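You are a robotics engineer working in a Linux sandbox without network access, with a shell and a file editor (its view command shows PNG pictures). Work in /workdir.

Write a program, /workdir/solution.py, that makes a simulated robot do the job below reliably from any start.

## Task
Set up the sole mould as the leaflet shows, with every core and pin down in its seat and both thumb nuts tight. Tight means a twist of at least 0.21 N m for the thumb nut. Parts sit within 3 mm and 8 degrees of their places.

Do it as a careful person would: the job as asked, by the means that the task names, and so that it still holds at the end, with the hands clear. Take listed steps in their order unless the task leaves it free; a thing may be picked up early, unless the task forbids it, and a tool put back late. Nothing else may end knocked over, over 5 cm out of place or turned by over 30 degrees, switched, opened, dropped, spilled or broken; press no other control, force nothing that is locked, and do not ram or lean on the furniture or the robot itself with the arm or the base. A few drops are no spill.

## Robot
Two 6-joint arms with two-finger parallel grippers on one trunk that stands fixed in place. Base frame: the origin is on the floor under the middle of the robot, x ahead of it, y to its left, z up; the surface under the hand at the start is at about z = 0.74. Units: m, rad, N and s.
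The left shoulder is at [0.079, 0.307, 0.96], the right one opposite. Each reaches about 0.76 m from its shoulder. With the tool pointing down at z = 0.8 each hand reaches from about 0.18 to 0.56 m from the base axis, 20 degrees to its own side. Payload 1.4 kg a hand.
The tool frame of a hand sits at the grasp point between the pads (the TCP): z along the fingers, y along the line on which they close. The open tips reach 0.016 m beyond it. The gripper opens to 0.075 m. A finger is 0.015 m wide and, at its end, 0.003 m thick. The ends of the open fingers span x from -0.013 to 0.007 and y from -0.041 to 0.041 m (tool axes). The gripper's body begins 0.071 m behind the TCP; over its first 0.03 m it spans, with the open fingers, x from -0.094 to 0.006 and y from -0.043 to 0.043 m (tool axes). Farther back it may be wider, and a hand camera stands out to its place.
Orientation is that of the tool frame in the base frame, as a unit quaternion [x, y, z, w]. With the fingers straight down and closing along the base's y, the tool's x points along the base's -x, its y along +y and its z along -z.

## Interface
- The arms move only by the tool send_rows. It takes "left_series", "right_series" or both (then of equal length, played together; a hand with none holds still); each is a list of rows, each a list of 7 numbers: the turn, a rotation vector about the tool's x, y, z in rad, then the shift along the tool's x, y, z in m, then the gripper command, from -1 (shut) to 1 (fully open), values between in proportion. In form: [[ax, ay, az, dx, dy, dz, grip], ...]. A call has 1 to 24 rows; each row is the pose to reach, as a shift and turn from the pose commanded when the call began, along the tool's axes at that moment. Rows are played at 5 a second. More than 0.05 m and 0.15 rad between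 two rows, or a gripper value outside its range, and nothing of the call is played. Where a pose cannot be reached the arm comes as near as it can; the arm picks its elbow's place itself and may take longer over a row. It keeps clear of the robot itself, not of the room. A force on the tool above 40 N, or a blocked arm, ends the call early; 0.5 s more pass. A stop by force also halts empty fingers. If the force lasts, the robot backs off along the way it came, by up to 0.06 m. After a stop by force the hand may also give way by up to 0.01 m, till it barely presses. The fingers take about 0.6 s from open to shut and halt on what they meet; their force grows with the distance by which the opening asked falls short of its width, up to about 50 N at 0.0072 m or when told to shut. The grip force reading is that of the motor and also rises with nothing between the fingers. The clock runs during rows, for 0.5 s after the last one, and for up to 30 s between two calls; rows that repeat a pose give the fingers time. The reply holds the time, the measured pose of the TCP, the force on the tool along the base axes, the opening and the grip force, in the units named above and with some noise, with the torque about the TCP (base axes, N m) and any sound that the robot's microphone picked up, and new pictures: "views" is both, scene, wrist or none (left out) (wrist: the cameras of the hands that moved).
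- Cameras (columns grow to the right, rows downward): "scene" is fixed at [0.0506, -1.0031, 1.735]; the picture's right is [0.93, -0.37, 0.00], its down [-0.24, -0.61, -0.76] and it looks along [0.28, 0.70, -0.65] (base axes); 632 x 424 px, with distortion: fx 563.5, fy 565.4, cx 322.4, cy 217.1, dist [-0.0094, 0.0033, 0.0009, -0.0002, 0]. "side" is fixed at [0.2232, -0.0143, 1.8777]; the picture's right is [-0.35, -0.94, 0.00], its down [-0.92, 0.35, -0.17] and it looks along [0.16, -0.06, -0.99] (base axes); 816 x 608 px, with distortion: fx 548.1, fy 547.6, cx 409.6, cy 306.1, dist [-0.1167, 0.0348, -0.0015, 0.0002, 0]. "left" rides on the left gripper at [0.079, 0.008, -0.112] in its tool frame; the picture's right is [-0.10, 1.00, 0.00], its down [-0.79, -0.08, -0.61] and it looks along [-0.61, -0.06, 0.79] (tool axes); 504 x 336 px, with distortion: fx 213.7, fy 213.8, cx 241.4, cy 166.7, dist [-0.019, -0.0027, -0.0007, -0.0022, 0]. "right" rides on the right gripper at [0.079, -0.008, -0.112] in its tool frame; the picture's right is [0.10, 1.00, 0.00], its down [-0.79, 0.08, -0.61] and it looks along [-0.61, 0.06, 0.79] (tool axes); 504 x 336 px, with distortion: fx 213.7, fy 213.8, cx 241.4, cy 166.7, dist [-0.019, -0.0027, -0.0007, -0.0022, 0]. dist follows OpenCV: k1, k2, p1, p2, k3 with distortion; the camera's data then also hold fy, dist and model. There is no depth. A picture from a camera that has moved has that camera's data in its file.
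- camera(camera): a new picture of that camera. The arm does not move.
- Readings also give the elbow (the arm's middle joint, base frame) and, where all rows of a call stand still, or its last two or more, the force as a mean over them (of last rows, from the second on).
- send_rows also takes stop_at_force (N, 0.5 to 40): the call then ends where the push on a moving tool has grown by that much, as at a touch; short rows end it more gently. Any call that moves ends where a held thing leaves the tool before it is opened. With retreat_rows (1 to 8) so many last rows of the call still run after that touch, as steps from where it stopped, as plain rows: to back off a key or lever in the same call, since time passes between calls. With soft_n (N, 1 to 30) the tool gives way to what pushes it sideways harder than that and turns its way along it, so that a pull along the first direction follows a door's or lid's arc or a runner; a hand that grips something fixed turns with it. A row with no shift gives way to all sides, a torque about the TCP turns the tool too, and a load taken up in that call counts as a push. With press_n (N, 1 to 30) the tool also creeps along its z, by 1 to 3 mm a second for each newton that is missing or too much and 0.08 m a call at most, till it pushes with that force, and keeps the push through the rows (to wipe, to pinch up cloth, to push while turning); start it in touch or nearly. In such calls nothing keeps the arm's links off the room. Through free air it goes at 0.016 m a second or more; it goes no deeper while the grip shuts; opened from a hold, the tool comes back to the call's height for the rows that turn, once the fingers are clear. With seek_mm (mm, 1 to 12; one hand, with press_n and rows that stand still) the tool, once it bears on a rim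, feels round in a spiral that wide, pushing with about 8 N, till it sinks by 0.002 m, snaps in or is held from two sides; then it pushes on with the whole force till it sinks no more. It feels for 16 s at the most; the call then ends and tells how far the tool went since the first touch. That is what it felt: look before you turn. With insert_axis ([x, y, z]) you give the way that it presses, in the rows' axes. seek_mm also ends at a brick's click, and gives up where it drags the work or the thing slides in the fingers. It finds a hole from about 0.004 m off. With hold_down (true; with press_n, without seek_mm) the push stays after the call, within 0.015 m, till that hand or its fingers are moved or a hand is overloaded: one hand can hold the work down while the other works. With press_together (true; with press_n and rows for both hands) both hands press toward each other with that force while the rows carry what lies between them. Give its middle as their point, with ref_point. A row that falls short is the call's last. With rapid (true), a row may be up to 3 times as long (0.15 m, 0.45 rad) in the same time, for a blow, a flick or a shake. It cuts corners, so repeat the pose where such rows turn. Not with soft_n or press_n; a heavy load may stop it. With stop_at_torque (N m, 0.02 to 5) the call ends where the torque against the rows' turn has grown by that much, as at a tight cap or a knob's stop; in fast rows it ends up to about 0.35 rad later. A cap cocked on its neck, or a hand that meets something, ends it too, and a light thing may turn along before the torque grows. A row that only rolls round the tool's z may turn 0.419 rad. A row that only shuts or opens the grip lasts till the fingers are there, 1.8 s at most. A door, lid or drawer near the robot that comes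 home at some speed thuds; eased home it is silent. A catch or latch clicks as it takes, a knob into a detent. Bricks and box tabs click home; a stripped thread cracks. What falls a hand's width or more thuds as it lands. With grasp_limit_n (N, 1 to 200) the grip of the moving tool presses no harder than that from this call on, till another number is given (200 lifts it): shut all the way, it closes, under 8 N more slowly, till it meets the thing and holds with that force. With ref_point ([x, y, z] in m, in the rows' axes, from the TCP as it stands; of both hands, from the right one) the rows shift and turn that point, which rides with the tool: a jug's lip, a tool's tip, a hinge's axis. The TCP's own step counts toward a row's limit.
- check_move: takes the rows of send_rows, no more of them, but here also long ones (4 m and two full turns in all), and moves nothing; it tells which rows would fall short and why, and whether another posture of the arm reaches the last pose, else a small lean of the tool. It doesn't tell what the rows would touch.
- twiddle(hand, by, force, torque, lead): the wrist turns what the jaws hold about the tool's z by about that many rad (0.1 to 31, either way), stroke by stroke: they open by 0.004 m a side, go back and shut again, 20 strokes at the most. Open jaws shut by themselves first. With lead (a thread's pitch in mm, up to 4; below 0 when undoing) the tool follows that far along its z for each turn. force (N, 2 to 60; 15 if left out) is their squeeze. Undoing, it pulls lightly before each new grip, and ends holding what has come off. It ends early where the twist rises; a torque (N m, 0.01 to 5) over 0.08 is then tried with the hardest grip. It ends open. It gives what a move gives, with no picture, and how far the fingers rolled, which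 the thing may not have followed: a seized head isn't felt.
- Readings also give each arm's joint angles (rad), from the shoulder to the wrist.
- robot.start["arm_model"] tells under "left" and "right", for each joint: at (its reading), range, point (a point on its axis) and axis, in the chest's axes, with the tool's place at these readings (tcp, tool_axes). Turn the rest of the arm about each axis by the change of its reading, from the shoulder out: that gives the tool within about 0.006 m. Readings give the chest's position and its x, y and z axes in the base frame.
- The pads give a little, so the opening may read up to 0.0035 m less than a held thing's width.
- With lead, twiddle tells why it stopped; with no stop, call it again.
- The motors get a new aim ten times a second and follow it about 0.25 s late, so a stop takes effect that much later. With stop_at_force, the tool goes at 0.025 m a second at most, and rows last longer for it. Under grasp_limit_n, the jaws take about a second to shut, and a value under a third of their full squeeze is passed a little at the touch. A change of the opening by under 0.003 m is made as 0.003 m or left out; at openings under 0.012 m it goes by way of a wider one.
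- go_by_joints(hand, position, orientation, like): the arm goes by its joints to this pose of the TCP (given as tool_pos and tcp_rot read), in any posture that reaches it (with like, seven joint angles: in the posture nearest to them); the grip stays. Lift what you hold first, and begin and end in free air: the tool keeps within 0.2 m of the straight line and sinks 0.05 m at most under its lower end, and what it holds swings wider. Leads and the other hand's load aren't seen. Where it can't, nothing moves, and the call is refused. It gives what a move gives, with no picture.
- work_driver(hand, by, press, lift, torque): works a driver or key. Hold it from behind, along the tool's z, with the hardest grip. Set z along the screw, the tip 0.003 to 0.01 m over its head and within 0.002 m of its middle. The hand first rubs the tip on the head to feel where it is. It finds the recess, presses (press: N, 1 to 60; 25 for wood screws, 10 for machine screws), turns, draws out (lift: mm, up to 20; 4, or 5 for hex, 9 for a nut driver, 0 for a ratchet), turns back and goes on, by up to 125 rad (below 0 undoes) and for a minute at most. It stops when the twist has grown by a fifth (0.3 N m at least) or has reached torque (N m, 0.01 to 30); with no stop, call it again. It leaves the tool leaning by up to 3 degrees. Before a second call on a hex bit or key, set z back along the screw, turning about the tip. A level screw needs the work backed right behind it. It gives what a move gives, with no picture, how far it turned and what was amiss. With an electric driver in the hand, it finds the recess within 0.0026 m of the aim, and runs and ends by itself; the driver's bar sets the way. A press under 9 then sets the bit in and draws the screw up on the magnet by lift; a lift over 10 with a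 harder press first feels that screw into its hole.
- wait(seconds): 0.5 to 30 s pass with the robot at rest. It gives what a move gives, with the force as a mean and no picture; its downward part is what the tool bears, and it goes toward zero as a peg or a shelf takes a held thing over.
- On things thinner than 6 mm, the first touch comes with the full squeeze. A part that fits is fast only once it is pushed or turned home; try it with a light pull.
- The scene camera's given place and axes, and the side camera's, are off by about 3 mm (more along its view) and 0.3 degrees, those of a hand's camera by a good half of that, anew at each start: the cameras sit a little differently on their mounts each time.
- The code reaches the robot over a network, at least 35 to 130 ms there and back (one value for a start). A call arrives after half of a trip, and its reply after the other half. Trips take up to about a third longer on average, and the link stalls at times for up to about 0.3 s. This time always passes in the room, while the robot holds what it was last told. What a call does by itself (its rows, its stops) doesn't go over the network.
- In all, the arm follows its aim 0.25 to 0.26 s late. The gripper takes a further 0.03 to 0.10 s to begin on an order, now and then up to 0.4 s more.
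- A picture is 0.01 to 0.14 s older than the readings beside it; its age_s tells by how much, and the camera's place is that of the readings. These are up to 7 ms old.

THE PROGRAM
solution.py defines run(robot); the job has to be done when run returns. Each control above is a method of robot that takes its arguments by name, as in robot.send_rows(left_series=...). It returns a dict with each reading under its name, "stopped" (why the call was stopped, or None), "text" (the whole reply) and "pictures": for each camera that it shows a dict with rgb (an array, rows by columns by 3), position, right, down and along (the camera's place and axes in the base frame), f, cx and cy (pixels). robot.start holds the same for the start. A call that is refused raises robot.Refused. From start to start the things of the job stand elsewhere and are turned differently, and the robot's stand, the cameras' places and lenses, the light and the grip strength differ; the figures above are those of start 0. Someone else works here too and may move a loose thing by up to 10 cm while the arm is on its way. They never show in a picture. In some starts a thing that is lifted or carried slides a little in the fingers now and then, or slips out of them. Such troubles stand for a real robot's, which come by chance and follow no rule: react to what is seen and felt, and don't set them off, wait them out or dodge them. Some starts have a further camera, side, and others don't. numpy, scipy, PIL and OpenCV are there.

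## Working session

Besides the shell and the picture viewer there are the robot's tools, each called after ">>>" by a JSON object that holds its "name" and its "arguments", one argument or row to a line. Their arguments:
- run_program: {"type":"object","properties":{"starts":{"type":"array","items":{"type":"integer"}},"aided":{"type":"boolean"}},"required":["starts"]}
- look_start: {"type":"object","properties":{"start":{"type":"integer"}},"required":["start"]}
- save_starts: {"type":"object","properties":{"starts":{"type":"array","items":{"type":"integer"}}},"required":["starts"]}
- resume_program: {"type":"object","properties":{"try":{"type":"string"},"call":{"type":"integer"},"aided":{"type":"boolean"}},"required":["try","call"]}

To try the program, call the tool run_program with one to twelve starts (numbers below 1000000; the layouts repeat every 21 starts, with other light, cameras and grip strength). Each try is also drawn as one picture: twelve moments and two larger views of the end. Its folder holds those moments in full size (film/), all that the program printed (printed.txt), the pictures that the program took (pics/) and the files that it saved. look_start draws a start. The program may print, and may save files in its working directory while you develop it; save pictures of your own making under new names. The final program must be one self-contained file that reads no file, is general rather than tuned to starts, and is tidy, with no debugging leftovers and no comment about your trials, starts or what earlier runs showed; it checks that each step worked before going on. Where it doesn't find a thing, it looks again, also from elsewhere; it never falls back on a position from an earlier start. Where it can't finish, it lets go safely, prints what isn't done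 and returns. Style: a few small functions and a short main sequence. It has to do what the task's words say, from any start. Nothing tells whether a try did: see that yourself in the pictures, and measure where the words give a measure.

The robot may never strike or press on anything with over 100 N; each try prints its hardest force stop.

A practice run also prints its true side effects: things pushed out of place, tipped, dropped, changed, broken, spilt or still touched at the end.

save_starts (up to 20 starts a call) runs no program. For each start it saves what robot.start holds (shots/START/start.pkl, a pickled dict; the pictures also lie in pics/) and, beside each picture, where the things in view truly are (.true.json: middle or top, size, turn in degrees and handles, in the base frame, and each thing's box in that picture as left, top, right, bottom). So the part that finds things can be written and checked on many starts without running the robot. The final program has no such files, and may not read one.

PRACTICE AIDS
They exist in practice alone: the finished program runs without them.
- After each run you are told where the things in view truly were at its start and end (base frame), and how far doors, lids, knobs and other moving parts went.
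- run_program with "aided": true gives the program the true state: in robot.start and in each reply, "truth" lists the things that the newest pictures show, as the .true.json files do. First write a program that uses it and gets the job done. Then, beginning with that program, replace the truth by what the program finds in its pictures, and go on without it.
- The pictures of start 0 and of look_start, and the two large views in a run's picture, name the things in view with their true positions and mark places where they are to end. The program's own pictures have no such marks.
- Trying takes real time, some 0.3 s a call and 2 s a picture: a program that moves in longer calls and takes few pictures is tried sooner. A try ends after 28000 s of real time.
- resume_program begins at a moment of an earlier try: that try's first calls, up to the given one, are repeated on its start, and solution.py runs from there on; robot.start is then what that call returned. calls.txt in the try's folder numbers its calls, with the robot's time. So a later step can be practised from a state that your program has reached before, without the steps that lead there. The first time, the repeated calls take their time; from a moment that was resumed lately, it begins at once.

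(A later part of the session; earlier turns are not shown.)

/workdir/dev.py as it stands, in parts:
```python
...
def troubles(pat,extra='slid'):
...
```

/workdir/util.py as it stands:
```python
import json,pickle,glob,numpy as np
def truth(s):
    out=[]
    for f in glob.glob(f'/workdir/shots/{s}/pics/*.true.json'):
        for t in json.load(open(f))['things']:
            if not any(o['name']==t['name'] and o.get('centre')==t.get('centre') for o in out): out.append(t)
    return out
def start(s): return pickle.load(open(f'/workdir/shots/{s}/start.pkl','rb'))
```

```bash
cd /workdir; cat src/arm.py src/plan.py
```

```text
# ---------------------------------------------------------------- moving an arm

STIFFNESS = np.array([80, 80, 80, 10, 10, 10.0])
BAND = np.array([8.5, 14, 19, 21, 18, 14]) / 1000     # how far friction makes a joint trail its aim
BAND_PER_REACH = np.array([0, 0.04, 0, 0, 0, 0])
SAG = np.array([0, -4.5, -4, -1, 0, 0]) / 1000
BACKLASH = np.array([2, 0.5, 0.5, 1, 1.5, 1]) / 1000
KICK = np.array([2.15, 1.8, 2.0, 1.8, 1.65, 1.95])     # a short kick of so many bands just stirs a joint
KICK_GAIN = np.array([0.3, 0.5, 0.5, 0.25, 0.27, 0.33])
KICK_SCATTER = np.array([2.5, 5, 7, 3, 2, 1.5]) / 1000
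WIDEST = 0.075


class Arm:
    """An arm: its readings, the model of their errors, and its moves."""

    def __init__(self, world, hand, slots):
        self.world, self.robot, self.hand, self.slots = world, world.robot, hand, slots
        self.base = LINKS[0] * [1, SIDE[hand], 1]
        self.errors = np.r_[np.zeros(22), -10, np.zeros(6), -3, -1.5, -0.7, -1.3, -2.5, -1.3, np.zeros(6)] / 1000
        self.held = self.grasp = self.origin = None
        self.jaws, self.squeeze, self.play = WIDEST, 200, np.zeros(6)
        start = self.robot.start
        self.q = self.aim = joints_from_reading(hand, start["arm_model"][hand]["at"])
        self.opening = start[hand + "_grip_width"]
        view = View(start["pictures"][hand])
        self.given_mount = inv(forward(hand, self.q)) @ view.T
        self.mount = true_mount(view, self.given_mount, self.opening)

    def model(self, q, play=0):
        """The true pose of the tool at these readings, and how it depends on the errors: those of the joints,
        the stand and the tool, the play in the gears, and a rest that holds only near the present posture."""
        x = self.errors
        by_joint = np.hstack([np.eye(6), np.diag(np.sin(q)), np.diag(np.cos(q))])
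        q = q + by_joint @ x[:18] + play * x[29:35]
        T = forward(self.hand, q)
        J = jacobian(self.hand, q, T[:3, 3])
        A = np.hstack([J @ by_joint, lever(T[:3, 3] - self.base)[:, :5], np.kron(np.eye(2), T[:3, :3]), J * play, np.eye(6)])
        return twist(np.r_[x[18:23], 0], self.base) @ twist(x[35:], T[:3, 3]) @ T @ pose(x[23:26], rot(x[26:29])), A

    @property
    def T(self):
        return self.model(self.q, self.play)[0]

    @property
    def place(self):
        return self.T[:3, 3]

    def tilt_doubt(self):
        A = self.model(self.q)[1][3:5]
        return np.sqrt(np.max(A @ self.world.P[np.ix_(self.slots, self.slots)] @ A.T))

    def solve(self, T):
        """The readings at which the tool truly has this pose."""
        q = inverse(self.hand, T)
        for _ in range(3):
            q = inverse(self.hand, forward(self.hand, q) @ inv(self.model(q)[0]) @ T)
        return q

    def solve_near(self, T):
        """Like solve, but draws the pose toward the arm's base until it is within reach."""
        inward = (self.base - T[:3, 3]) * [1, 1, 0]
        for share in np.arange(0, 0.3, 0.002):
            q = self.solve(pose(inward * share) @ T)
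            if q[2] > Q_MIN[2] + 0.02:
                break
        return np.clip(q, Q_MIN, Q_MAX)

    def band(self, q):
        return BAND + BAND_PER_REACH * np.linalg.norm(forward(self.hand, q)[:2, 3] - self.base[:2])

    def take_reading(self, q):
        keep = np.exp(-np.linalg.norm(q - self.q) / 0.7)
        self.errors[35:] *= keep
        self.world.blur(self.slots[35:], keep, SCATTER * (1 - keep ** 2))
        self.q, self.play = q, np.clip((self.aim - self.rest(q)) / self.band(q), -1, 1)

    def take_reply(self, reply):
        self.take_reading(read_joints(self.hand, reply))
        self.opening = reply[self.hand + "_grip_width"]
        slack = jacobian(self.hand, self.q, self.place) * BACKLASH / 2
        self.world.blur(self.slots[35:], 1, slack @ slack.T)
        note("state", hand=self.hand, q=self.q, aim=self.aim, tool=self.T, rest=self.rest(self.q), held=self.held and self.held.name, opening=self.opening)  # dev

    def picture(self):
        view = View(self.robot.camera(camera=self.hand)["pictures"][self.hand])
        self.take_reading(inverse(self.hand, view.T @ inv(self.given_mount)))
        view.T = self.T @ self.mount
        view.blocked = hand_mask(view, self.T, self.opening)
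        return view

    def rest(self, q, push=0.0):
        """The aim at which the joints just bear the load at q, and push the tool down with some force."""
        tool = forward(self.hand, q)
        torque = -jacobian(self.hand, q, tool[:3, 3])[2] * push
        if self.held:
            torque += jacobian(self.hand, q, (tool @ self.held.local)[:3, 3])[2] * self.held.kind.mass * 9.81
        return q + SAG + torque / STIFFNESS

    def anchor(self):
        """Aims at where the arm stands, so that the commanded pose is known again."""
        self.aim = np.clip(self.q, Q_MIN, Q_MAX)
        T = forward(self.hand, self.aim)
        self.take_reply(self.robot.go_by_joints(hand=self.hand, position=T[:3, 3].tolist(),
                                                orientation=Rotation.from_matrix(T[:3, :3]).as_quat().tolist()))

    def send(self, aims):
        """Plays joint aims, one a row. Tells why the arm was stopped, if it was."""
        aims = np.clip(aims, Q_MIN - 0.02, Q_MAX)
        note("send", hand=self.hand, aims=aims, q=self.q)  # dev
        for first in range(0, len(aims), 24):
            back = inv(forward(self.hand, self.aim))
            steps = [back @ forward(self.hand, q) for q in aims[first:first + 24]]
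            rows = [[*rotvec(D[:3, :3]).tolist(), *D[:3, 3].tolist(), min(2 * float(self.jaws) / WIDEST - 1, 1)] for D in steps]
            reply = self.robot.send_rows(**{self.hand + "_series": rows}, rapid=True, grasp_limit_n=self.squeeze)
            self.aim = aims[first:first + 24][-1]
            self.take_reply(reply)
            if reply["stopped"] or "out of reach" in reply["text"]:
                for arm in self.world.arms:
                    arm.anchor()
                if self.held and "left the tool" in reply["text"]:
                    raise Slip("it slipped out of the fingers")
                return reply["stopped"] or "out of reach"
        return None

    def follow(self, path, push=0.0):
        """Goes through joint angles, with the aim ahead by what friction and load take.
        Friction alone can look like an obstacle, so only a second stop counts."""
        for _ in range(2):
            aims, way, last = [], np.zeros(6), self.q
            for q in path:
                way, last = np.clip(way + (q - last) / 0.005, -1, 1), q
                aims.append(self.rest(q, push) + way * self.band(q))
            stop = self.send(aims + aims[-1:])
            if not stop:
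                return
            path = path[np.argmin(np.linalg.norm(np.array(path) - self.q, axis=1)):]
            if np.abs(path[-1] - self.q).max() < 0.025:
                return
        raise Trouble(stop)

    def swing(self, goal):
        """Goes by the joints, without dipping under the lower end of the way."""
        ends = [forward(self.hand, q)[:3, 3] for q in (self.q, goal)]
        rows = max(np.abs(goal - self.q).max() / 0.16, np.linalg.norm(ends[1] - ends[0]) / 0.028)
        path = [self.q + (goal - self.q) * share for share in eased(rows)]
        for q in path:
            place = forward(self.hand, q)[:3, 3]
            q[1] += max(0, min(ends[0][2], ends[1][2]) - place[2]) / min(jacobian(self.hand, q, place)[2, 1], -0.2)
        self.follow(path)

    def glide(self, T, step=0.012, push=0.0):
        """Takes the tool to a pose along a straight line."""
        start = self.T
        motion = difference(T, start)
        rows = max(np.linalg.norm(motion[:3]) / step, np.linalg.norm(motion[3:]) / 0.15)
        self.follow([self.solve_near(twist(motion * share, start[:3, 3]) @ start) for share in eased(rows)], push)

    def nudge(self, dq, extra):
        """Moves joints by less than their friction band, with a short kick."""
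        rest, band = self.rest(self.q), np.sign(dq) * self.band(self.q)
        self.send([rest - 0.8 * band, rest + KICK * band + dq / KICK_GAIN + extra, rest - 0.8 * band, rest + dq / 2])

    def wiggle(self, T, push):
        """Presses toward a pose, with the joints rocking so that they don't stick."""
        q = self.solve(T)
        aim = self.rest(q, push) + np.clip((q - self.q) / 0.005, -1, 1) * self.band(q)
        rock = [BAND * [1, 0, 1, 1, 1, 1] * np.cos(k * np.pi / 2 + np.array([0, 0, 1.5, 1.5, 0, 1])) for k in range(8)]
        self.send([*(aim + np.array(rock)), aim])

    def set_jaws(self, opening, squeeze=200):
        self.jaws, self.squeeze = opening, squeeze
        self.send([self.rest(self.q)] * 4)


def eased(rows):
    """Shares of a way that starts and ends gently."""
    count = int(rows) + 3
    return 0.5 - 0.5 * np.cos(np.pi * np.arange(1, count + 1) / count)


# ---------------------------------------------------------------- choosing grips and viewpoints

PAD = np.array([0.0005, 0, 0.008])
LEANS = np.r_[1:40:3, 40:47:1.5] * DEG
CARRY = TABLE + 0.1
HOVER = 0.005


@dataclass
class Carry:
    """A way to move a part: the arm, its grip, the pose of the tool on the part, and the seat that the part ends in."""
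    cost: float = np.inf
    arm: Arm = None
    grip: tuple = None
    hold: np.ndarray = None
    goal: Thing = None


def heading_to(arm, place):
    return np.arctan2(*(place - arm.base)[1::-1])


def grip_frame(kind, grip):
    return flat(*grip[:2], (kind.tips + kind.layers[0].top) / 2, grip[2])


def hold_pose(kind, grip, lean, deep=1.0, up=UP):
    """The pose of the tool on a part, given which of the part's directions points up.
    On a part that has to be turned back the fingertips stay a little short."""
    frame, R = grip_frame(kind, grip), tool_turn(0, lean)
    x, _, z = up @ frame[:3, :3]
    under = (frame[2, 3] - kind.tips) * deep + (FINGER[1:5] @ R[2]).min()
    return frame @ pose(R=rot([0, np.arctan2(x, z), 0])) @ pose([-R[0] @ (PAD + UP * 0.0035 * (z < 0.5)), 0, -under], R)


@lru_cache
def hand_points(opening):
    """Points on the fingers, the gripper's body and the camera, in the tool frame."""
    finger = np.vstack([np.linspace(a, b, 8) for a, b in zip(FINGER, np.roll(FINGER, -1, 0))]) + [0, opening / 2, 0]
    body = list(product(np.linspace(-0.094, 0.006, 8), np.linspace(0, 0.047, 5), [-0.07]))
    camera = list(product([0.06, 0.08, 0.109], np.linspace(0, 0.032, 5), [-0.086, -0.11, -0.135]))
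    half = np.vstack([finger, body, camera])
    return np.vstack([half, half * [1, -1, 1]])


def is_clear(tool, heights, opening):
    points = apply(tool, hand_points(opening))
    return np.all(points[:, 2] > height_at(heights, points) + 0.001)


def strain(arm, tool, heights, opening, lift=0.0):
    """How awkward it is to reach a tool pose and to lift from there; infinite where the hand would touch something."""
    if leeway(inverse(arm.hand, pose((arm.base - tool[:3, 3]) * 0.04) @ tool)) < -0.02 or not is_clear(tool, heights, opening):
        return np.inf
    room = leeway(arm.solve(pose(UP * lift) @ tool))
    return 0.05 / (room + 0.02) ** 2 if room > 0.02 else np.inf


def slant(tool):
    return ((np.arccos(-tool[2, 2]) + 0.2) / 0.6) ** 2 / 2


def setting_strain(arm, goal, hold, heights, width):
    return slant(goal.T @ hold) + strain(arm, goal.T @ hold, heights, width + 0.01, min(goal.kind.depth, 0.02) + HOVER)


def open_width(grip):
    return min(grip[3] + 0.018, WIDEST)


def turned(seat, turn):
    return replace(seat, local=seat.local @ flat(yaw=turn))


def carries(arm, start, goal, heights, lean, deep):
    """The ways for an arm to take a part from a pose to a seat with the fingers at one lean."""
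    kind, up, takes = goal.kind, start[2, :3], []
    for grip in kind.grips:
        if abs(up[1] * np.cos(grip[2]) - up[0] * np.sin(grip[2])) < 0.55:
            hold = hold_pose(kind, grip, lean, deep, up)
            cost = strain(arm, start @ hold, heights, open_width(grip))
            if cost < 3:
                takes.append((cost / 2 + slant(start @ hold) + 10 * (1 - deep), grip, hold))
    for rank, (cost, grip, hold) in enumerate(sorted(takes, key=lambda take: take[0])):
        for turn in TURNS if kind.round and rank < 2 else [0]:
            end, dislike = turned(goal, turn), (3 if kind is STAMP and up[2] > 0.99 else 0.05) * (turn != 0)
            if abs((end.T @ hold)[2, 1]) < 0.1:
                yield Carry(cost + dislike + setting_strain(arm, end, hold, heights, grip[3]), arm, grip, hold, end)


def best_carry(world, start, goal, heights):
    """The least awkward way to take a part from a pose to a seat with one grip, which is shallow only if it has to be."""
    best, leans = Carry(), LEANS if start[2, 2] > 0.7 else np.r_[LEANS, -LEANS]
    for deep in (1.0, 0.65, 0.3):
        if best.cost > 8:
            ways = [way for arm, lean in product(world.arms, leans) for way in carries(arm, start, goal, heights, lean, deep)]
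            best = min([best, *ways], key=lambda way: way.cost)
    return best


def clear_spot(world, heights):
    """A free place on the table in front of the plate, where both arms reach."""
    room = cv2.distanceTransform(np.uint8(heights < TABLE + 0.001), cv2.DIST_L2, 5) * CELL
    wish = [world.plate.place[0] - 0.225, 0]
    cost = np.linalg.norm(GRID - wish, axis=2) - 3 * np.minimum(room, 0.085)
    return GRID[np.unravel_index(np.argmin(cost), cost.shape)]


def stops(world, part, heights, stance, yaws):
    """Seats where a part may be left in a stance, to be taken up with another grip."""
    if part.hole and stance == 0:
        return [turned(part.hole, yaw) for yaw in yaws]
    spot = flat(*clear_spot(world, heights), TABLE, yaw_of(world.plate.T))
    return [Thing(part.name, part.kind, None, spot @ flat(yaw=yaw) @ part.kind.tilted(stance * np.pi / 2)) for yaw in yaws]


def plan_carry(world, part, seat):
    """The next carry that brings a part toward its seat; one that has fallen over is first turned back."""
    heights, stance = world.heights([part]), stance_of(part.T)
    yaws = [[0] if part.kind.round else TURNS[[0, 2, -2, 4, -4]], TURNS[::3], [0] if part.kind.round else TURNS[::3]]
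    goals = stops(world, part, heights, stance - 1, yaws[stance - 1]) if stance else [seat]

    def onward(start):
        return min((best_carry(world, start, goal, heights) for goal in goals), key=lambda way: way.cost)

    best = onward(part.T)
    for stop in stops(world, part, heights, stance, yaws[stance]) if best.cost > 4 + 4 * stance else []:
        first = best_carry(world, part.T, stop, heights)
        cost = 0.3 * first.cost + onward(stop.T).cost + 1 if first.arm else np.inf
        if cost < best.cost:
            best = replace(first, cost=cost)
    return best


def viewpoint(arm, point, distance, bearing):
    """Joint angles from which a hand's camera sees a point: from above, or else at a slant along a bearing."""
    found, aim = [(np.inf, None)], arm.mount[:3, :3] @ [0, -0.15, 1]
    wish = -UP if bearing is None else tool_turn(heading_to(arm, point) + bearing * DEG, 32 * DEG)[:, 2]
    for heading, lean in product(np.arange(-150, 151, 15) * DEG, np.arange(-35, 30, 7) * DEG):
        R = tool_turn(heading, lean)
        tool = pose(point - R @ (aim * distance + arm.mount[:3, 3]), R)
        tool[2, 3] = max(tool[2, 3], CARRY)
        q = inverse(arm.hand, tool)
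        if leeway(q) > 0.12 and tool[0, 3] > 0.28 and tool[1, 3] * SIDE[arm.hand] > -0.15:
            found.append((0.05 * abs(q[5]) - wish @ R @ aim, q))
    return min(found, key=lambda view: view[0])[1]
```

```bash
cd /workdir; cat src/job.py
```

```text
# ---------------------------------------------------------------- finding things

def rise(arm, height=CARRY):
    if arm.place[2] < height - 0.015:
        arm.glide(pose(UP * (height - arm.place[2])) @ arm.T)


def park(arm):
    home = inverse(arm.hand, pose([0.3, 0.42 * SIDE[arm.hand], TABLE + 0.19], tool_turn(0, 0)))
    if np.abs(arm.q - home).max() > 0.1:
        rise(arm)
        arm.swing(home)


def travel(world, arm, q):
    """Takes an arm to a posture above the things, with the other arm out of its way."""
    for other in world.arms:
        if other is not arm:
            park(other)
    rise(arm)
    arm.swing(q)


def hover_over(world, arm, tool, height=CARRY):
    travel(world, arm, arm.solve_near(pose(UP * (height - tool[2, 3])) @ tool))


def look_at(world, point, distance, bearing=None):
    """Takes the nearer hand's camera to a point and gives its view, or None where it doesn't get there."""
    arm = nearer_arm(world, point)
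    q = viewpoint(arm, np.r_[point[:2], TABLE + 0.02], distance, bearing)
    if q is None:
        return None
    arm.jaws = WIDEST
    travel(world, arm, q)
    return world.look(arm)[0]


def survey(world, point, things, bearing=None):
    """Looks over the table round a point, and searches the picture for those things whose place isn't known."""
    arm, view = nearer_arm(world, point), look_at(world, point, 0.28, bearing)
    for thing in things:
        if view and thing.local is None:
            for T in world.detect(view, thing, arm.tilt_doubt(), 0.45)[:5]:
                world.put(thing, T, 0.01)
                if not (thing.kind.twin and may_be_twin(view, thing.kind, T)) and world.sight(arm, view, thing, world.covers(view)):
                    break
                thing.local = None


def examine(world, part, spots):
    """Looks from three sides at where a part was lost, to tell how it lies; it may have fallen into one of the spots."""
    views = [look_at(world, part.last, 0.17 + part.kind.rim[:, 1].max(), bearing) for bearing in (-95, 0, 95)]
    views, found = list(filter(None, views)), []
    loose = [replace(part, local=T) for view in views for T in world.detect(view, part, 0.003, 0.4)[:6]]
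    for spot in [*spots, *loose] if views else []:
        floor = (world.floor(spot.place) - 0.001) * part.kind.round
        fits = [match(view, part.kind.layers, spot.T, PLANAR * [0.003, 0.003, 0.05], floor) for view in views]
        scores = np.array([score - np.sum((T[:3, 3] - spot.place) ** 2) / 0.012 ** 2 - part.kind.match for score, _, T in fits])
        note("option", thing=part.name, T=spot.T, spot=spot.parent and spot.parent.name, scores=scores, lengths=np.array([f[1] for f in fits]) / 1000)  # dev
        if np.median(scores) > 0.05:
            found.append(((scores + 0.1) @ [length for _, length, _ in fits], spot))
    if found:
        spot = max(found, key=lambda find: find[0])[1]
        world.put(part, spot.T)
        part.parent, part.local = spot.parent, spot.local
        note("found", thing=part.name, T=spot.T, spot=spot.parent and spot.parent.name)  # dev


def hints(world, thing):
    """Places to look for a thing: where it was, where the fixed cameras suggest, and all over the table."""
    if thing.last is not None:
        yield thing.last
    for name in sorted(set(world.robot.start["pictures"]) - set(SIDE), reverse=True):
        view = View(world.robot.camera(camera=name)["pictures"][name])
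        yield from (T[:3, 3] for T in world.detect(view, thing, 0.005, np.inf)[:1])
    yield from np.array(list(product([0.62, 0.4], [0.28, 0, -0.36])))


def nearer_arm(world, place):
    return min(world.arms, key=lambda arm: np.linalg.norm(arm.base[:2] - place[:2]))


def locate(world, thing, spots=()):
    """Finds a thing whose place isn't known."""
    if thing.handled:
        examine(world, thing, spots)
    for bearing in (None, -60, 60):
        for point in () if thing.known else hints(world, thing):
            survey(world, point, [thing], bearing)
            if thing.known and thing.handled:
                thing.lose()
                examine(world, thing, spots)
            if thing.known:
                break
    if not thing.known:
        raise Missing("it is nowhere to be seen")


def calibrate(world, arm):
    """Looks at the plate from several sides, to learn the errors of an arm."""
    side, count = SIDE[arm.hand], 0
    for x, y, z, heading, lean in [(-10, 3, 15, -20, 0), (-6, 3, 10, 75, -15), (-2, 2, 9, -20, 35), (-8, 5, 10, -120, -10)]:
        place = world.plate.place + np.array([x, y * side, z]) / 100 + UP * PLATE_TOP
        travel(world, arm, arm.solve_near(pose(place, tool_turn(heading * side * DEG, lean * DEG))))
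        count += world.plate in world.look(arm)[1]
    if count < 2:
        raise Trouble(f"the {arm.hand} hand doesn't see the plate")


def get_bearings(world):
    for arm in world.arms:
        arm.anchor()
    locate(world, world.plate)
    for arm in world.arms[::-1]:
        calibrate(world, arm)
        survey(world, np.array([0.55, 0.33 * SIDE[arm.hand]]), world.things)


# ---------------------------------------------------------------- taking and setting down

def best_step(J, error):
    """The joint steps that leave the least error, given how unsure a step of each joint is."""
    options = []
    for chosen in map(np.array, product((0, 1), repeat=6)):
        A = J * chosen
        dq = np.linalg.solve(A.T @ A + np.eye(6) / 0.1 ** 2, A.T @ error)
        options.append((np.sum((error - A @ dq) ** 2) + np.sum((A * KICK_SCATTER) ** 2) / 2 + 9e9 * (not chosen.any()), dq))
    return min(options, key=lambda option: option[0])[1]


def trim(arm, measure, weights, tries=12):
    """Nudges an arm until the weighted error that measure gives is within one, or at least not far from that."""
    extra = np.zeros((2, 6))
    for left in range(tries, -1, -1):
        point, error = measure()
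        note("trim", error=error, weighted=weights @ error)  # dev
        if np.abs(weights @ error).max() < max(1, 3 - left / 2):
            return
        dq = best_step(weights @ jacobian(arm.hand, arm.q, point), weights @ error)
        dq = np.clip(dq, np.minimum(Q_MIN - arm.q, 0), np.maximum(Q_MAX - arm.q, 0))
        before, way = arm.q, (np.int32(dq > 0), np.arange(6))
        if np.abs(dq).max() > 0.03:
            dq *= min(1, 0.15 / np.abs(dq).max())
            arm.follow([before + dq * share for share in eased(0)])
        else:
            arm.nudge(dq, extra[way] * (dq != 0))
            note("nudge", dq=dq, got=arm.q - before, extra=extra[way] * (dq != 0), hand=arm.hand, q=before, held=arm.held and arm.held.name)  # dev
            extra[way] += np.clip((dq - (arm.q - before)) / KICK_GAIN / 2, -0.01, 0.01) * (dq != 0)
    arm.anchor()
    raise Trouble("the hand can't be lined up")


def confirm(world, arm, part):
    """Makes sure with a hand's camera that a part still lies where it did.
    One that has been lost and found again at the same place is only hard to see from here."""
    carrier = part.parent or part
    if carrier not in world.look(arm)[1] and (carrier.last is None or np.linalg.norm(carrier.last - carrier.place) > 0.008):
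        carrier.lose()
        raise Trouble("it is not where it was")


def squared(grasp, frame):
    """The pose of a part in the tool, once the jaws have centred the frame of its grip and set it square."""
    now = grasp @ frame
    return twist(np.r_[0, -now[1, 3], 0, np.cross(now[:3, 1], [0, 1, 0])], now[:3, 3]) @ grasp


def take(world, part, carry):
    """Grips a part and lifts it."""
    arm = carry.arm
    arm.jaws, tool = open_width(carry.grip), part.T @ carry.hold
    hover_over(world, arm, tool)
    for height in (0.028, 0):
        confirm(world, arm, part)
        arm.glide(pose(UP * height) @ part.T @ carry.hold)

    def measure():
        confirm(world, arm, part)
        return arm.place, difference(part.T @ carry.hold, arm.T)

    axes = np.array([np.cross(tool[:3, 1], UP), tool[:3, 1], UP])
    trim(arm, measure, np.kron(np.eye(2), axes) / np.array([[0.0025, 0.0025, 0.002, 0.025, 0.03, 0.04]]).T, 10)
    arm.set_jaws(0)
    part.handled = True
    if abs(arm.opening - carry.grip[3]) > 0.005:
        part.lose()
        arm.set_jaws(open_width(carry.grip))
        raise Trouble("the jaws didn't close on it")
    world.look(arm)
    arm.held, arm.origin, arm.grasp = part, replace(part), squared(inv(arm.T) @ part.T, grip_frame(part.kind, carry.grip))
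    if part.parent is world.rack:
        world.put(world.rack, world.rack.T, 0.003)
    part.parent, part.local = arm, arm.grasp
    note("took", thing=part.name, local=part.local)  # dev
    arm.glide(pose(UP * 0.025) @ arm.T, 0.004)
    check_hold(world, arm)
    rise(arm, CARRY + 0.01)


def check_hold(world, arm, slides=()):
    """Looks at the things round a hand, and at how its part sits in the fingers. Tells whether it sits as it did."""
    part = arm.held
    view, _ = world.look(arm)
    if arm.opening < 0.004:
        raise Slip("it slipped out of the fingers")
    before = arm.T @ arm.grasp
    T, share = settle(view, part.kind, before, world.floor(part.place), slides)
    slid = bool(slides) and before[2, 3] - T[2, 3] > 0.002
    note("inhand", thing=part.name, share=share, by=difference(T, before))  # dev
    if share > 0.35 and (slid or not part.kind.round):
        part.local = inv(arm.T) @ T
        if slid:
            arm.grasp = part.local
            note("slid", thing=part.name, near=0, far=share, by=difference(T, before))  # dev
    return share > 0.5 and not slid


def bring(world, arm, goal):
    """Carries the held part to above its goal, keeping it on this side of the plate's far edge."""
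    part, plate = arm.held, world.plate.T
    rise(arm, CARRY + 0.01)
    beyond = apply(inv(plate) @ part.T, part.kind.rim)[:, 1].max() - 0.125
    if beyond > 0:
        arm.glide(pose(-plate[:3, 1] * beyond) @ arm.T, 0.02)
    hover_over(world, arm, goal.T @ inv(part.local), CARRY + 0.01)


def let_go(arm):
    arm.held = None
    arm.set_jaws(arm.opening + 0.012)
    rise(arm)


def lay_down(world, arm, goal):
    """Sets the held part on the table."""
    part = arm.held
    check_hold(world, arm, SLIDES)
    arm.glide(pose(UP * 0.012) @ goal.T @ inv(part.local))
    arm.glide(pose(UP * -0.003) @ goal.T @ inv(part.local), 0.004)
    world.put(part, twist(PLANAR @ PLANAR.T @ difference(part.T, goal.T), goal.place) @ goal.T)
    let_go(arm)


# ---------------------------------------------------------------- seating a part

SLIDES = (-0.003, -0.006, -0.009)


def lead_error(part, seat, height=0.0):
    """The leading point of a held part, and how it has to move to stand so high over its seat."""
    lead = pose(part.kind.lead)
    now = part.T @ lead
    return now[:3, 3], difference(pose(UP * height) @ seat.T @ lead, now)


def gap(T, seat):
    """How far a part at a pose stands above its seat, where it does most."""
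    return (apply(T, seat.kind.rim) - apply(seat.T, seat.kind.rim))[:, 2].max()


def sits_in(world, view, seat):
    """Tells whether a picture shows a part down in a seat."""
    T, share = settle(view, seat.kind, seat.T, world.floor(seat.place) + 0.002, (0.004, 0.008, 0.012))
    note("sits", thing=seat.name, share=share, gap=gap(T, seat))  # dev
    return share > 0.42 and gap(T, seat) < 0.0025


def enter(world, arm, seat):
    """Lines the held part up over its seat and lowers it by the shoulder alone, so that no other joint can jump."""
    part, depth = arm.held, seat.kind.depth
    arc = jacobian(arm.hand, arm.solve(seat.T @ inv(part.local)), apply(seat.T, part.kind.lead + UP * depth))[:3, 1]
    shear = np.eye(6)
    shear[:2, 2] = -arc[:2] / arc[2]

    def measure():
        check_hold(world, arm)
        point, error = lead_error(part, seat, depth)
        return point, error + np.r_[arc / arc[2] * HOVER, 0, 0, 0]

    arm.glide(pose(arc / arc[2] * HOVER + UP * depth) @ seat.T @ inv(part.local))
    yaw = 0.1 if part.kind.round else 0.008 if depth > 0.02 else 0.02
    trim(arm, measure, shear / np.array([[0.0006, 0.0006, 0.0035, 0.025, 0.025, yaw]]).T, 15)
    fall = lead_error(part, seat, depth - 0.007)[1][2]
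    arm.follow([arm.q + np.eye(6)[1] * fall / arc[2] * share for share in eased(2)], 0.5)


def press_home(world, arm, seat):
    """Works the held part down into its seat. Tells whether it got there."""
    part = arm.held
    note("lowered", thing=part.name, error=lead_error(part, seat)[1])  # dev
    for push in (2, 5, 8):
        arm.wiggle(pose(UP * lead_error(part, seat)[1][2]) @ arm.T, push)
        check_hold(world, arm)
        error = lead_error(part, seat)[1]
        note("pushed", thing=part.name, error=error, gap=gap(part.T, seat))  # dev
        if gap(part.T, seat) < 0.0025 and np.linalg.norm(error[:2]) < 0.003:
            return True
        if gap(part.T, seat) > seat.kind.depth - 0.002:
            break
    return False


def insert(world, arm, seat):
    """Puts the held part down in its seat and lets go."""
    part = arm.held
    for farther in (0, 1, -1, 2, -2) if part.kind.round else (0, 0, 0):
        if not check_hold(world, arm, SLIDES) and part.kind.mass > 0.25:
            raise Trouble("it has shifted in the fingers")
        if farther:  # the camera can hardly tell how far off a small part is
            part.local = pose((arm.grasp - arm.mount)[:3, 3] * farther / 100) @ arm.grasp
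        enter(world, arm, seat)
        if press_home(world, arm, seat):
            part.parent, part.local = seat.parent, seat.local
            let_go(arm)
            if not sits_in(world, world.look(arm)[0], seat):
                part.lose()
                raise Trouble("it doesn't sit in its seat")
            return
        arm.glide(pose(UP * 0.03) @ arm.T, 0.006)
    raise Trouble("it doesn't go into its seat")


def deliver(world, arm, goal):
    bring(world, arm, goal)
    (lay_down if goal.parent is None else insert)(world, arm, goal)


def flat_hand(world, arm, part, length, leans, tip):
    """Finds how to lay a hand on its side, with the lower fingertip at a place by a part, and to draw it back.
    Gives the pose of the tool on the part and the way that it points; both are None where the arm falls short."""
    heights, body, ways = world.heights([part]), part.body, [(np.inf, None, None)]
    for lean, side, turn in product(leans, (1, -1), (0, 15 * DEG)):
        heading = heading_to(arm, part.place) - side * turn
        R, away = tool_turn(heading, lean) @ rot(UP * side * np.pi / 2), rot(UP * heading)[:, 0]
        ahead, height = tip(((body - body.mean(0)) @ away).max())
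        lower = np.array([PAD[0], (arm.jaws / 2 + 0.002) * np.sign(-R[2, 1]), 0.015])
        tool = pose(np.r_[body.mean(0)[:2], height] + away * ahead - R @ lower, R)
        short = np.linalg.norm(arm.model(arm.solve_near(tool))[0][:3, 3] - tool[:3, 3])
        if short < 0.005 and all(is_clear(pose(UP * 0.002 - away * length * k) @ tool, heights, arm.jaws) for k in (0, 0.5, 1)):
            ways.append((lean + 100 * short - 0.1 * side * SIDE[arm.hand], inv(part.T) @ tool, away))
    return min(ways, key=lambda way: way[0])[1:]


def drag(world, part):
    """Draws a part that no grip reaches nearer: hooked by its far edge, or else pinched by its near rim."""
    arm, top = nearer_arm(world, part.place), part.body[:, 2].max()
    arm.jaws, length = 0, np.linalg.norm((part.place - arm.base)[:2]) - (0.48 if stance_of(part.T) else 0.6)
    hold, away = flat_hand(world, arm, part, length, np.arange(50, 71, 4) * DEG, lambda radius: (radius + 0.009, top - 0.004))
    pinch = hold is None and part.kind is NUT and stance_of(part.T) != 1
    if pinch:
        arm.jaws, length = 0.022, 0.05
        hold, away = flat_hand(world, arm, part, length, [66 * DEG], lambda radius: (0.006 - radius, TABLE))
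    if hold is None or length < 0.03:
        raise Trouble("no grip reaches it")
    note("drag", lean=np.arccos(-hold[2, 2]) / DEG, pinch=pinch)  # dev

    def move(back, up, push=0.0):
        arm.glide(pose(UP * up - away * back) @ part.T @ hold, 0.008, push)

    hover_over(world, arm, part.T @ hold)
    confirm(world, arm, part)
    move(0.012 * pinch, 0.025)
    world.look(arm)
    move(0.012 * pinch, 0.01)
    move(0.012 * pinch, -0.002, 1.5)
    if pinch:
        move(0, -0.002, 1)
        arm.set_jaws(0, 8)
        move(length, 0.002)
        arm.set_jaws(0.022)
        move(length + 0.015, 0.002)
    else:
        move(length, -0.002, 1.5 + 15 * part.kind.mass)
    part.local = pose(-away * length) @ part.T
    part.lose()


# ---------------------------------------------------------------- turning the nuts

PITCH = 0.00125
SWEEP = 92 * DEG
NUT_DOWN = PLATE_TOP + RING_TOP
TWIST, TIGHT = 0.55, 0.35   # N m: what the wrist tries, and what the nut has to withstand of it


def withstands_twist(arm):
    """Twists the nut between the jaws in small steps, and tells whether it no longer gives."""
    twists = []
    for _ in range(6):
        before = arm.q[5]
        arm.send([arm.rest(arm.q) + np.eye(6)[5] * (BAND + TWIST / STIFFNESS)] * 3)
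        note("twist", turned=arm.q[5] - before, lag=arm.aim - arm.q)  # dev
        twists.append(TWIST - (arm.q[5] - before) * STIFFNESS[5])
        if twists[-1] < TIGHT / 2:
            return False
    return np.mean(twists[1:]) > TIGHT


def tighten(world, nut):
    """Spins a nut down its stud, stroke by stroke with a light grip, and then twists it tight."""
    arm = nearer_arm(world, nut.place)
    outward, down = heading_to(arm, nut.place), replace(nut, local=flat(*nut.local[:2, 3], NUT_DOWN))

    def tool(turn):
        return pose(down.place - UP * 0.001) @ hold_pose(NUT, (0, 0, outward + turn), 13 * DEG)

    def stroke(end, push=0.0):
        start = np.angle(complex(arm.T[1, 1], -arm.T[0, 1]) * np.exp(-1j * outward))
        arm.follow([arm.solve_near(tool(start + (end - start) * share)) for share in eased(abs(end - start) / 0.26)], push)

    def measure():
        world.look(arm)
        return arm.place, difference(tool(SWEEP), arm.T)

    arm.jaws = 0.043
    hover_over(world, arm, tool(SWEEP))
    for height in (0.03, 0):
        world.look(arm)
        arm.glide(pose(UP * height) @ tool(SWEEP))
    for _ in range(20):
        trim(arm, measure, np.diag(1 / np.array([0.003, 0.003, 0.002, 0.04, 0.04, 0.3])), 7)
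        arm.set_jaws(0)
        if arm.opening < 0.02:
            nut.lose()
            let_go(arm)
            raise Trouble("it has come off its stud")
        tight = withstands_twist(arm)
        if not tight:
            arm.set_jaws(0, 12)
            stroke(-SWEEP, 1)
        note("stroke", torque=(arm.aim - arm.q - BAND)[5] * STIFFNESS[5], opening=arm.opening)  # dev
        arm.set_jaws(0.043)
        nut.local = flat(*nut.local[:2, 3], max(nut.local[2, 3] - PITCH * SWEEP / np.pi, NUT_DOWN))
        if tight:
            break
        stroke(SWEEP)
    rise(arm)
    if not (tight and sits_in(world, world.look(arm)[0], down)):
        raise Trouble("it doesn't get tight")


# ---------------------------------------------------------------- the job


def advance(world, part, seat):
    """Takes a part one step toward its seat."""
    if part.parent in world.arms:
        return deliver(world, part.parent, part.parent.origin)
    if not part.known:
        return locate(world, part.parent or part, [spot for spot in (part.hole, seat) if spot])
    carry = plan_carry(world, part, seat)
    if not carry.arm:
        return drag(world, part)
    note("plan", thing=part.name, hand=carry.arm.hand, grip=carry.grip, hold=carry.hold, cost=carry.cost, final=carry.goal.parent is world.plate)  # dev
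    take(world, part, carry)
    deliver(world, carry.arm, carry.goal)


def fill(world, seat):
    """Brings a part to a seat, and begins anew where a step goes amiss."""
    loose = [part for part in world.parts if part.kind is seat.kind and part.parent is not world.plate]
    part, why = min(loose, key=lambda part: part.place[0] if part.known else np.inf), "it can't be brought within reach"
    for _ in range(14):
        try:
            if part.parent is not world.plate:
                advance(world, part, seat)
            if part.parent is world.plate:
                return tighten(world, part) if part.kind is NUT else None
        except (Trouble, world.robot.Refused) as trouble:
            note("trouble", thing=part.name, text=str(trouble))  # dev
            why = trouble
            if isinstance(trouble, Missing):
                break
            if isinstance(trouble, Slip) and part.parent in world.arms:
                part.parent.held = None
                part.lose()
    raise Trouble(why)


def clear_away(world):
    """Puts back what a hand still holds and takes both hands out of the way."""
    for arm in world.arms:
        with suppress(Trouble, world.robot.Refused):
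            if arm.held:
                deliver(world, arm, arm.origin)
        with suppress(Trouble, world.robot.Refused):
            if arm.held:
                deliver(world, arm, Thing("", None, None, flat(*clear_spot(world, world.heights()), TABLE, yaw_of(arm.held.T))))
        with suppress(Trouble, world.robot.Refused):
            park(arm)


def run(robot):
    robot = logged(robot)  # dev
    world = World(robot)
    to_do = list(world.seats)
    try:
        get_bearings(world)
        while to_do:
            fill(world, to_do[0])
            to_do.pop(0)
        print("The mould is set up.")
    except (Trouble, robot.Refused) as trouble:
        print(f"Stopped at the {to_do[0].name}: {trouble}. Not done: {', '.join(seat.name for seat in to_do)}.")
    clear_away(world)
```

```bash
cd /workdir; cat dev.py ed.py build.sh exp/e7.py; ls; ls tries | tail -20
```

```text
import sys,os,glob,json,pickle,time
sys.path.insert(0,'/workdir')
from util import *
for _f in ('kin','log','shapes','vision','world','arm','plan','job'):
    if os.path.exists(f'/workdir/src/{_f}.py'): exec(compile(open(f'/workdir/src/{_f}.py').read(),f'src/{_f}.py','exec'))
np.set_printoptions(suppress=True,linewidth=200,precision=4)
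def raw(v): return np.clip(v.rgb,0,255).astype(np.uint8)
def ortho(v,T,xr,yr,res):
    xs=np.arange(xr[0],xr[1],res);ys=np.arange(yr[1],yr[0],-res)
    X,Y=np.meshgrid(xs,ys)
    uv=v.project(apply(T,np.stack([X,Y,0*X],-1))).astype(np.float32)
    return cv2.remap(raw(v),uv[...,0],uv[...,1],cv2.INTER_CUBIC)
def save(name,im,k=1):
    if k!=1: im=cv2.resize(im,None,fx=k,fy=k,interpolation=cv2.INTER_CUBIC if k>1 else cv2.INTER_AREA)
    cv2.imwrite(f'/workdir/v/{name}.png',im[...,::-1] if im.ndim==3 else im)
def grid(ims,n):
    ims=list(ims)
    while len(ims)%n: ims.append(np.zeros_like(ims[0]))
    return np.vstack([np.hstack(ims[i:i+n]) for i in range(0,len(ims),n)])
def load(run):
    f=open(sorted(glob.glob(f'/workdir/runs/{run}/log.pkl')+glob.glob(f'/workdir/runs/{run}*/log.pkl'),key=len)[0],'rb');L=[]
    while True:
        try: L.append(pickle.load(f))
        except Exception: return L
gam=lambda im,g=0.6:(255*(im/255.)**g).astype(np.uint8)
def draw(v,E,k=3,g=0.7,col=(255,0,0),im=None):
    if im is None: im=cv2.resize(gam(raw(v),g),None,fx=k,fy=k,interpolation=cv2.INTER_CUBIC)
    at=v.project(E[:,:3]);at=at[lookup(v.blocked,at)==0]
    for u in np.rint((at+0.5)*k-0.5).astype(int):
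        if 0<=u[0]<im.shape[1] and 0<=u[1]<im.shape[0]: im[u[1]:u[1]+1+(k>3),u[0]:u[0]+1+(k>3)]=col
    return im
class Fake:
    def __init__(s,st): s.start=st
def true_world(s):
    w=World(Fake(start(s)));w.put(w.plate,flat(0.579,-0.05,TABLE,-np.pi/2));tr=truth(s)
    key=lambda n:'heel' if 'heel' in n else 'nut' if 'nut' in n else n.replace('mould ','')
    for t in w.things[1:]:
        if t.parent is None:
            for o in tr:
                if key(o['name'])==key(t.name): w.put(t,flat(*o['centre'][:2],TABLE,o['yaw']*DEG));tr.remove(o);break
    return w
def lean_of(H): return np.arctan2(-H[2,0],-H[2,2])/DEG
def fmt(x,k=1000,d=1): return '['+' '.join(f'{v*k:.{d}f}' for v in x)+']'
def xyz(T): return fmt(T[:3,3])+f' yaw {np.arctan2(T[1,0],T[0,0])/DEG:.0f} tilt {np.arccos(np.clip(T[2,2],-1,1))/DEG:.1f}'
def story(run,a=0,b=10**9,kinds=None,L=None):
    for n,g,r,c in L or load(run):
        if not a<=c<=b: continue
        if r and r.get('stopped'): print(c,'STOPPED',r['stopped'])
        if r and n!='start':
            for k in r:
                if 'sound' in k or 'heard' in k: print(c,k,r[k])
        if kinds and n not in kinds.split(): continue
        if n=='learn': print(c,n,g['thing'],f"sur {g['surprise']:.0f} sh {g['share']:.2f} len {g['length']:.0f}",fmt(g['motion']))
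        elif n=='state': print(c,n,g['hand'][0],fmt(g['tool'][:3,3]),'q',fmt(g['q'],1000,0),'lag',fmt(g['aim']-g['rest'],1000,0),f"{g['opening']*1000:.1f}")
        elif n=='plan': print(c,n,g['thing'],g['hand'],f"lean {lean_of(g['hold']):.0f} head {g['grip'][2]/DEG:.0f} cost {g['cost']:.1f}",g['final'])
        elif n=='look': print(c,n,g['hand'],g['seen'])
        elif r is None and n!='send':
            print(c,n,*[f'{k}='+(xyz(v) if getattr(v,'shape',0)==(4,4) else fmt(v) if isinstance(v,np.ndarray) else f'{v:.3g}' if isinstance(v,float) else str(v)) for k,v in g.items() if k not in('weighted','q','hand','held')])
KINDS={t.name:t.kind for t in list_seats(None,None)};KINDS.update({'plate':PLATE,'pin rack':RACK})
def looks(run,L=None):
    out={};pic=None
    for n,g,r,c in L or load(run):
        if n=='camera': pic=r['pictures'][g['camera']];tr=r.get('truth')
        if n=='look': out[c]=dict(g,pic=pic,truth=tr,c=c)
    return out
def view_of(g):
    v=View(g['pic']);v.T=g['cam'];v.blocked=hand_mask(v,g['tool'],g['opening']);return v
def overlay(g,k=2,crop=None,lines=True,gm=0.7):
    v=view_of(g);im=cv2.resize(gam(g['pic']['rgb'],gm),None,fx=k,fy=k,interpolation=cv2.INTER_CUBIC)
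    if lines:
        for n,T in g['things'].items(): draw(v,v.edges(KINDS[n].layers,T),k,im=im,col=(0,255,255) if n==g['held'] else (255,0,0))
    if crop: im=np.ascontiguousarray(im[crop[1]*k:crop[3]*k,crop[0]*k:crop[2]*k])
    cv2.putText(im,str(g['c']),(3,16),0,0.6,(255,255,0),2);return im
KEY=lambda n:next(k for k in ['heel','left toe','right toe','stamp','strap','bush','left ring','right ring','nut','rack','plate',''] if k in n.replace('mould ',''))
MID={'heel':(0,-0.0005,.0105),'left toe':(0,0,.0095),'right toe':(0,0,.0095),'stamp':(0,0,.0145),'strap':(0,0,.015),'bush':(0,0,.014),'left ring':(0,-0.0018,.009),'right ring':(0,-0.0018,.009),'nut':(0,0,.0075),'rack':(0,0,0.01)}
def true_of(g,name,T=None):
    T=g['things'][name] if T is None else T;p=apply(flat(0.579,-0.05,TABLE,-np.pi/2)@inv(g['things']['plate'])@T,MID[KEY(name)]);C=[o for o in g['truth'] or [] if KEY(o['name'])==KEY(name) and 'centre' in o]
    if C:
        o=min(C,key=lambda o:np.linalg.norm(o['centre']-p));return o,np.array(o['centre'])-p
    return None,None
def heldstory(run,L=None,a=0,b=10**9):
    last=None;LK=looks(run,L)
    for c,g in LK.items():
        if g['held'] and a<=c<=b:
            o,d=true_of(g,g['held']);T=g['things'][g['held']]
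            if g['held']!=last: print();print(g['held'],end=': ');prev=None
            last=g['held']
            if o is None: print(c,'none',end=' | ');continue
            cur=np.r_[d*1000,(o['tilt']-np.arccos(min(1,T[2,2]))/DEG)/1.5]
            if prev is None or np.abs(cur-prev).max()>1.3: print(c,fmt(d),f"t{o['tilt']:.0f}/{np.arccos(min(1,T[2,2]))/DEG:.0f}",end=' | ');prev=cur
    print()
def slides(run,L=None,thr=1.5):
    """true in-hand change from the first picture after the grasp"""
    L=L or load(run);LK=looks(run,L);took=[(c,g) for n,g,r,c in L if n=='took']
    for c0,t in took:
        out=[];prev=None
        for c,g in LK.items():
            if c<c0: continue
            if c>c0 and g['held']!=t['thing']: break
            if g['q'][2]<-0.98: continue
            T=g['tool']@t['local'];o,d=true_of(g,t['thing'],T)
            if o is None or np.linalg.norm(d)>0.03: continue
            dy=(o['yaw']-yaw_of(T)/DEG+180)%360-180
            cur=np.r_[d*1000,(o['tilt']-np.arccos(min(1,T[2,2]))/DEG)/1.5]
            if prev is None or np.abs(cur-prev).max()>thr: out.append(f"{c} z{T[2,3]*1000:.0f} {fmt(d,1000,0)} t{o['tilt']:.0f}/{np.arccos(min(1,T[2,2]))/DEG:.0f}");prev=cur
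        print(KEY(t['thing']),' | '.join(out[:6]))
def troubles(pat,extra='slid'):
    for d in sorted(glob.glob(f'/workdir/runs/{pat}_start*'),key=lambda d:int(d.split('start')[-1].split('_')[0])):
        L=load(d.split('/')[-1]);out=[];last=None
        for n,g,r,c in L:
            t=None
            if r and n!='start' and r.get('heard'): t=f"<{r['heard']}>"
            if n=='trouble': t=f"{KEY(g['thing'])}: {g['text'].split('): ')[-1][:28]}"
            if n=='slid' and 'slid' in extra: t=f"SLID {KEY(g['thing'])} {g['near']:.2f}>{g['far']:.2f} {fmt(g['by'],1000,0)}"
            if t: out.append(f'{c}' if t==last else f'| {c} {t}');last=t
        print(d.split('/')[-1],*out)
def runs_of(pat): return [d.split('/')[-1] for d in sorted(glob.glob(f'/workdir/runs/{pat}_start*'),key=lambda d:int(d.split('start')[-1].split('_')[0]))]
def entries(pat):
    """per part: pushes of each entry"""
    for run in runs_of(pat):
        out='';n_trim=0
        for n,g,r,c in load(run):
            if n=='took': out+=' '+KEY(g['thing']).split()[-1][:2]+':';n_trim=0
            if n=='trim': n_trim+=1
            if n=='lowered': out+=f'({n_trim})';n_trim=0
            if n=='pushed': out+='p'
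        print(run,out,c)
def recov(pat):
    for run in runs_of(pat) or [pat]:
        L=load(run);out='';tr=None;last=None;things=None
        for n,g,r,c in L:
            if n=='camera' and g['camera'] in SIDE: tr=r.get('truth')
            if n=='look': things=g['things']
            t=None
            if n=='trouble': t=g['text'].split('): ')[-1].replace('it is ','').replace('the hand ','')[:16];t=('\n  '+KEY(g['thing'])+' ' if t=='dropped' else '')+t
            if n=='found':
                o,d=true_of(dict(things=things,truth=tr),g['thing'],g['T']) if tr else (None,None)
                t=f"FOUND {g['spot'] or ''} t{np.arccos(np.clip(g['T'][2,2],-1,1))/DEG:.0f}"+(f"/{o['tilt']} {fmt(d,1000,0)}" if o else '')
            if n=='plan': t=f"plan {g['hand'][0]}{np.arctan2(-g['hold'][2,0],-g['hold'][2,2])/DEG:.0f}{'F' if g['final'] else ''}"
            if n in('took','lowered','drag'): t=n[:3]
            if t and t!=last: out+=f'|{c} {t}'
            last=t or last
        print(run,out[:1500])
def sub(f,a,b,n=1):
    p=f'/workdir/src/{f}.py';s=open(p).read()
    assert s.count(a)>=1,(f,a)
    assert n==0 or s.count(a)==n,(f,a,s.count(a))
    open(p,'w').write(s.replace(a,b))
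def fn(f,name,new):
    """replaces a function or method"""
    import ast
    p=f'/workdir/src/{f}.py';s=open(p).read();L=s.split('\n')
    N=[n for n in ast.walk(ast.parse(s)) if isinstance(n,(ast.FunctionDef,ast.ClassDef)) and n.name==name]
    assert len(N)==1,(name,len(N));n=N[0]
    a=min([n.lineno]+[d.lineno for d in n.decorator_list])-1;b=n.end_lineno
    if not new:
        while L[a-1]=='': a-=1
    open(p,'w').write('\n'.join(L[:a]+(new.strip('\n').split('\n') if new else [])+L[b:]))
#!/bin/bash
cd /workdir
cat src/kin.py src/log.py src/shapes.py src/vision.py src/world.py src/arm.py src/plan.py src/job.py $1 > solution.py
python3 -c "import ast;ast.parse(open('solution.py').read())" && wc -l solution.py


def run(robot):
    global take, tighten
    robot = logged(robot)
    world = World(robot)
    get_bearings(world)
    rng = np.random.default_rng(int(abs(world.plate.place[0]) * 1e9) % 100000)
    real_take, drops = take, [0]
    tighten = lambda world, part: None

    def take(world, part, carry):
        real_take(world, part, carry)
        arm = carry.arm
        if drops[0] and carry.goal.parent is world.plate:
            drops[0] -= 1
            arm.glide(twist(np.r_[rng.uniform(-0.006, 0.006, 2), rng.uniform(-0.02, 0.01), rng.uniform(-0.15, 0.15, 3)], arm.place) @ arm.T)
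            arm.held = None
            arm.set_jaws(WIDEST)
            raise Slip("dropped")

    for k, count in ((4, 1), (6, 1), (10, 2), (13, 1)):
        drops[0] = count
        try:
            fill(world, world.seats[k])
            print(world.seats[k].name, "done")
        except Trouble as t:
            print(world.seats[k].name, "FAILED", t)
            clear_away(world)
build.sh
dev.py
ed.py
exp
kin0.py
mock.py
old
pics
runs
shots
solution.py
src
start0
util.py
vls: cannot access 'tries': No such file or directory
```

```bash
cd /workdir; cp -r src old/src6; ls runs | sed 's/_start.*//' | sort | uniq -c; du -sh runs; df -h /workdir | tail -1; python3 - <<'E'
exec(open('dev.py').read())
for p in ('010','011','012'):
    troubles(p,'')
E
```

```text
      1 003
      1 004
      3 005
      2 006
      2 007
      3 008
      3 009
      6 010
     12 011
     12 012
      4 013
      8 014
      6 015
      6 016
      1 mock0
      1 mock2
      1 mock8
12G	runs
/dev/vda        252G   16G   66G  19% /
010_start0 | 193 right toe: the held thing left the tool | 541 bush: the held thing left the tool | 578 bush: it is nowhere to be seen 614 650 686 | 1008 nut: it is not where it was | 1174 nut: the held thing left the tool
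010_start2 | 184 right toe: it is not where it was 186 | 343 right toe: it doesn't go into its seat | 381 right toe: it is nowhere to be seen | 390 stamp: it is not where it was 415 440 465 490 | 766 nut: the arm was blocked; the com | 769 nut: it is not where it was | 780 nut: the right arm stopped: out o | 801 nut: it is not where it was | 814 nut: the arm was blocked; the com | 1143 nut: the right arm stopped: out o | 1144 <thud>
010_start4 | 215 right toe: the held thing left the tool | 383 right toe: it doesn't go into its seat | 421 right toe: it is nowhere to be seen 457 | 1062 nut: the held thing left the tool
010_start6 | 341 right toe: it doesn't go into its seat | 379 right toe: it is nowhere to be seen 415 451 | 737 nut: it is not where it was 742 747 752 762 | 818 nut: it doesn't go into its seat | 930 nut: the held thing left the tool 938 946 954
010_start10 | 89 heel: the held thing left the tool | 354 right toe: the right arm stopped: out o | 392 right toe: it is nowhere to be seen 428 464 | 656 left ring: it is not where it was 664 671 680 688 | 717 nut: it is not where it was 742 767 790 813 827 | 850 nut: the jaws didn't close on it | 853 nut: it is not where it was | 881 nut: the jaws didn't close on it | 896 nut: it is not where it was
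010_start14 | 327 right toe: it doesn't go into its seat | 365 right toe: it is nowhere to be seen 401 437 | 609 strap: the right arm stopped: out o | 616 strap: no grip reaches it 616 616 616 | 805 right ring: it is not where it was | 940 nut: the held thing left the tool | 997 nut: it is not where it was
011_start0 | 82 heel: the held thing left the tool | 113 heel: it is not where it was 146 179 212 | 229 left toe: the held thing left the tool | 327 right toe: the force on the tool passed | 365 right toe: it is nowhere to be seen 401 437 | 757 nut: the jaws didn't close on it | 1124 nut: it doesn't get tight | 1449 nut: the held thing left the tool | 1463 nut: the force on the tool passed
011_start1 | 822 nut: it doesn't get tight | 909 nut: it is not where it was 923 937 951 965
011_start2
011_start3
011_start4 | 288 strap: the held thing left the tool | 326 strap: it is nowhere to be seen 362 400 436 | 638 left ring: it doesn't go into its seat | 674 left ring: it is nowhere to be seen 712 750 788 | 792 right ring: it is not where it was | 873 nut: the jaws didn't close on it 897 921 | 1166 nut: the force on the tool passed
011_start5 | 31 heel: it is not where it was | 858 nut: it doesn't get tight
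011_start6 | 60 heel: it is not where it was
011_start7 | 127 left toe: the held thing left the tool | 201 right toe: the held thing left the tool | 599 nut: it is not where it was 610 621 632 | 660 nut: the jaws didn't close on it 684 | 691 nut: it is not where it was 702 713 724
011_start9 | 317 bush: the held thing left the tool | 355 bush: it is nowhere to be seen 391 427 463 | 756 nut: it doesn't go into its seat | 792 nut: it is nowhere to be seen 828 864
011_start10
011_start12 | 112 left toe: it is not where it was
011_start14 | 78 heel: it is not where it was | 599 nut: it is not where it was 613 627 641 655
012_start0
012_start1 | 388 left ring: the held thing left the tool | 676 nut: it is nowhere to be seen 712 748 784 820 856 892 928 964 1000 1036 1072
012_start3 | 142 left toe: the arm was blocked; the com 145 | 223 right toe: it has shifted in the finger | 521 nut: the force on the tool passed | 524 nut: it is not where it was | 545 nut: the force on the tool passed 674
012_start4
012_start7
012_start8
012_start9 | 167 stamp: the held thing left the tool
012_start11 | 590 nut: it doesn't go into its seat
012_start13 | 359 bush: the held thing left the tool | 405 bush: it is nowhere to be seen 449 493 537 581 625 669 713 757 801 845 889 933
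012_start14
012_start15
012_start16 | 300 strap: it doesn't sit in its seat
```

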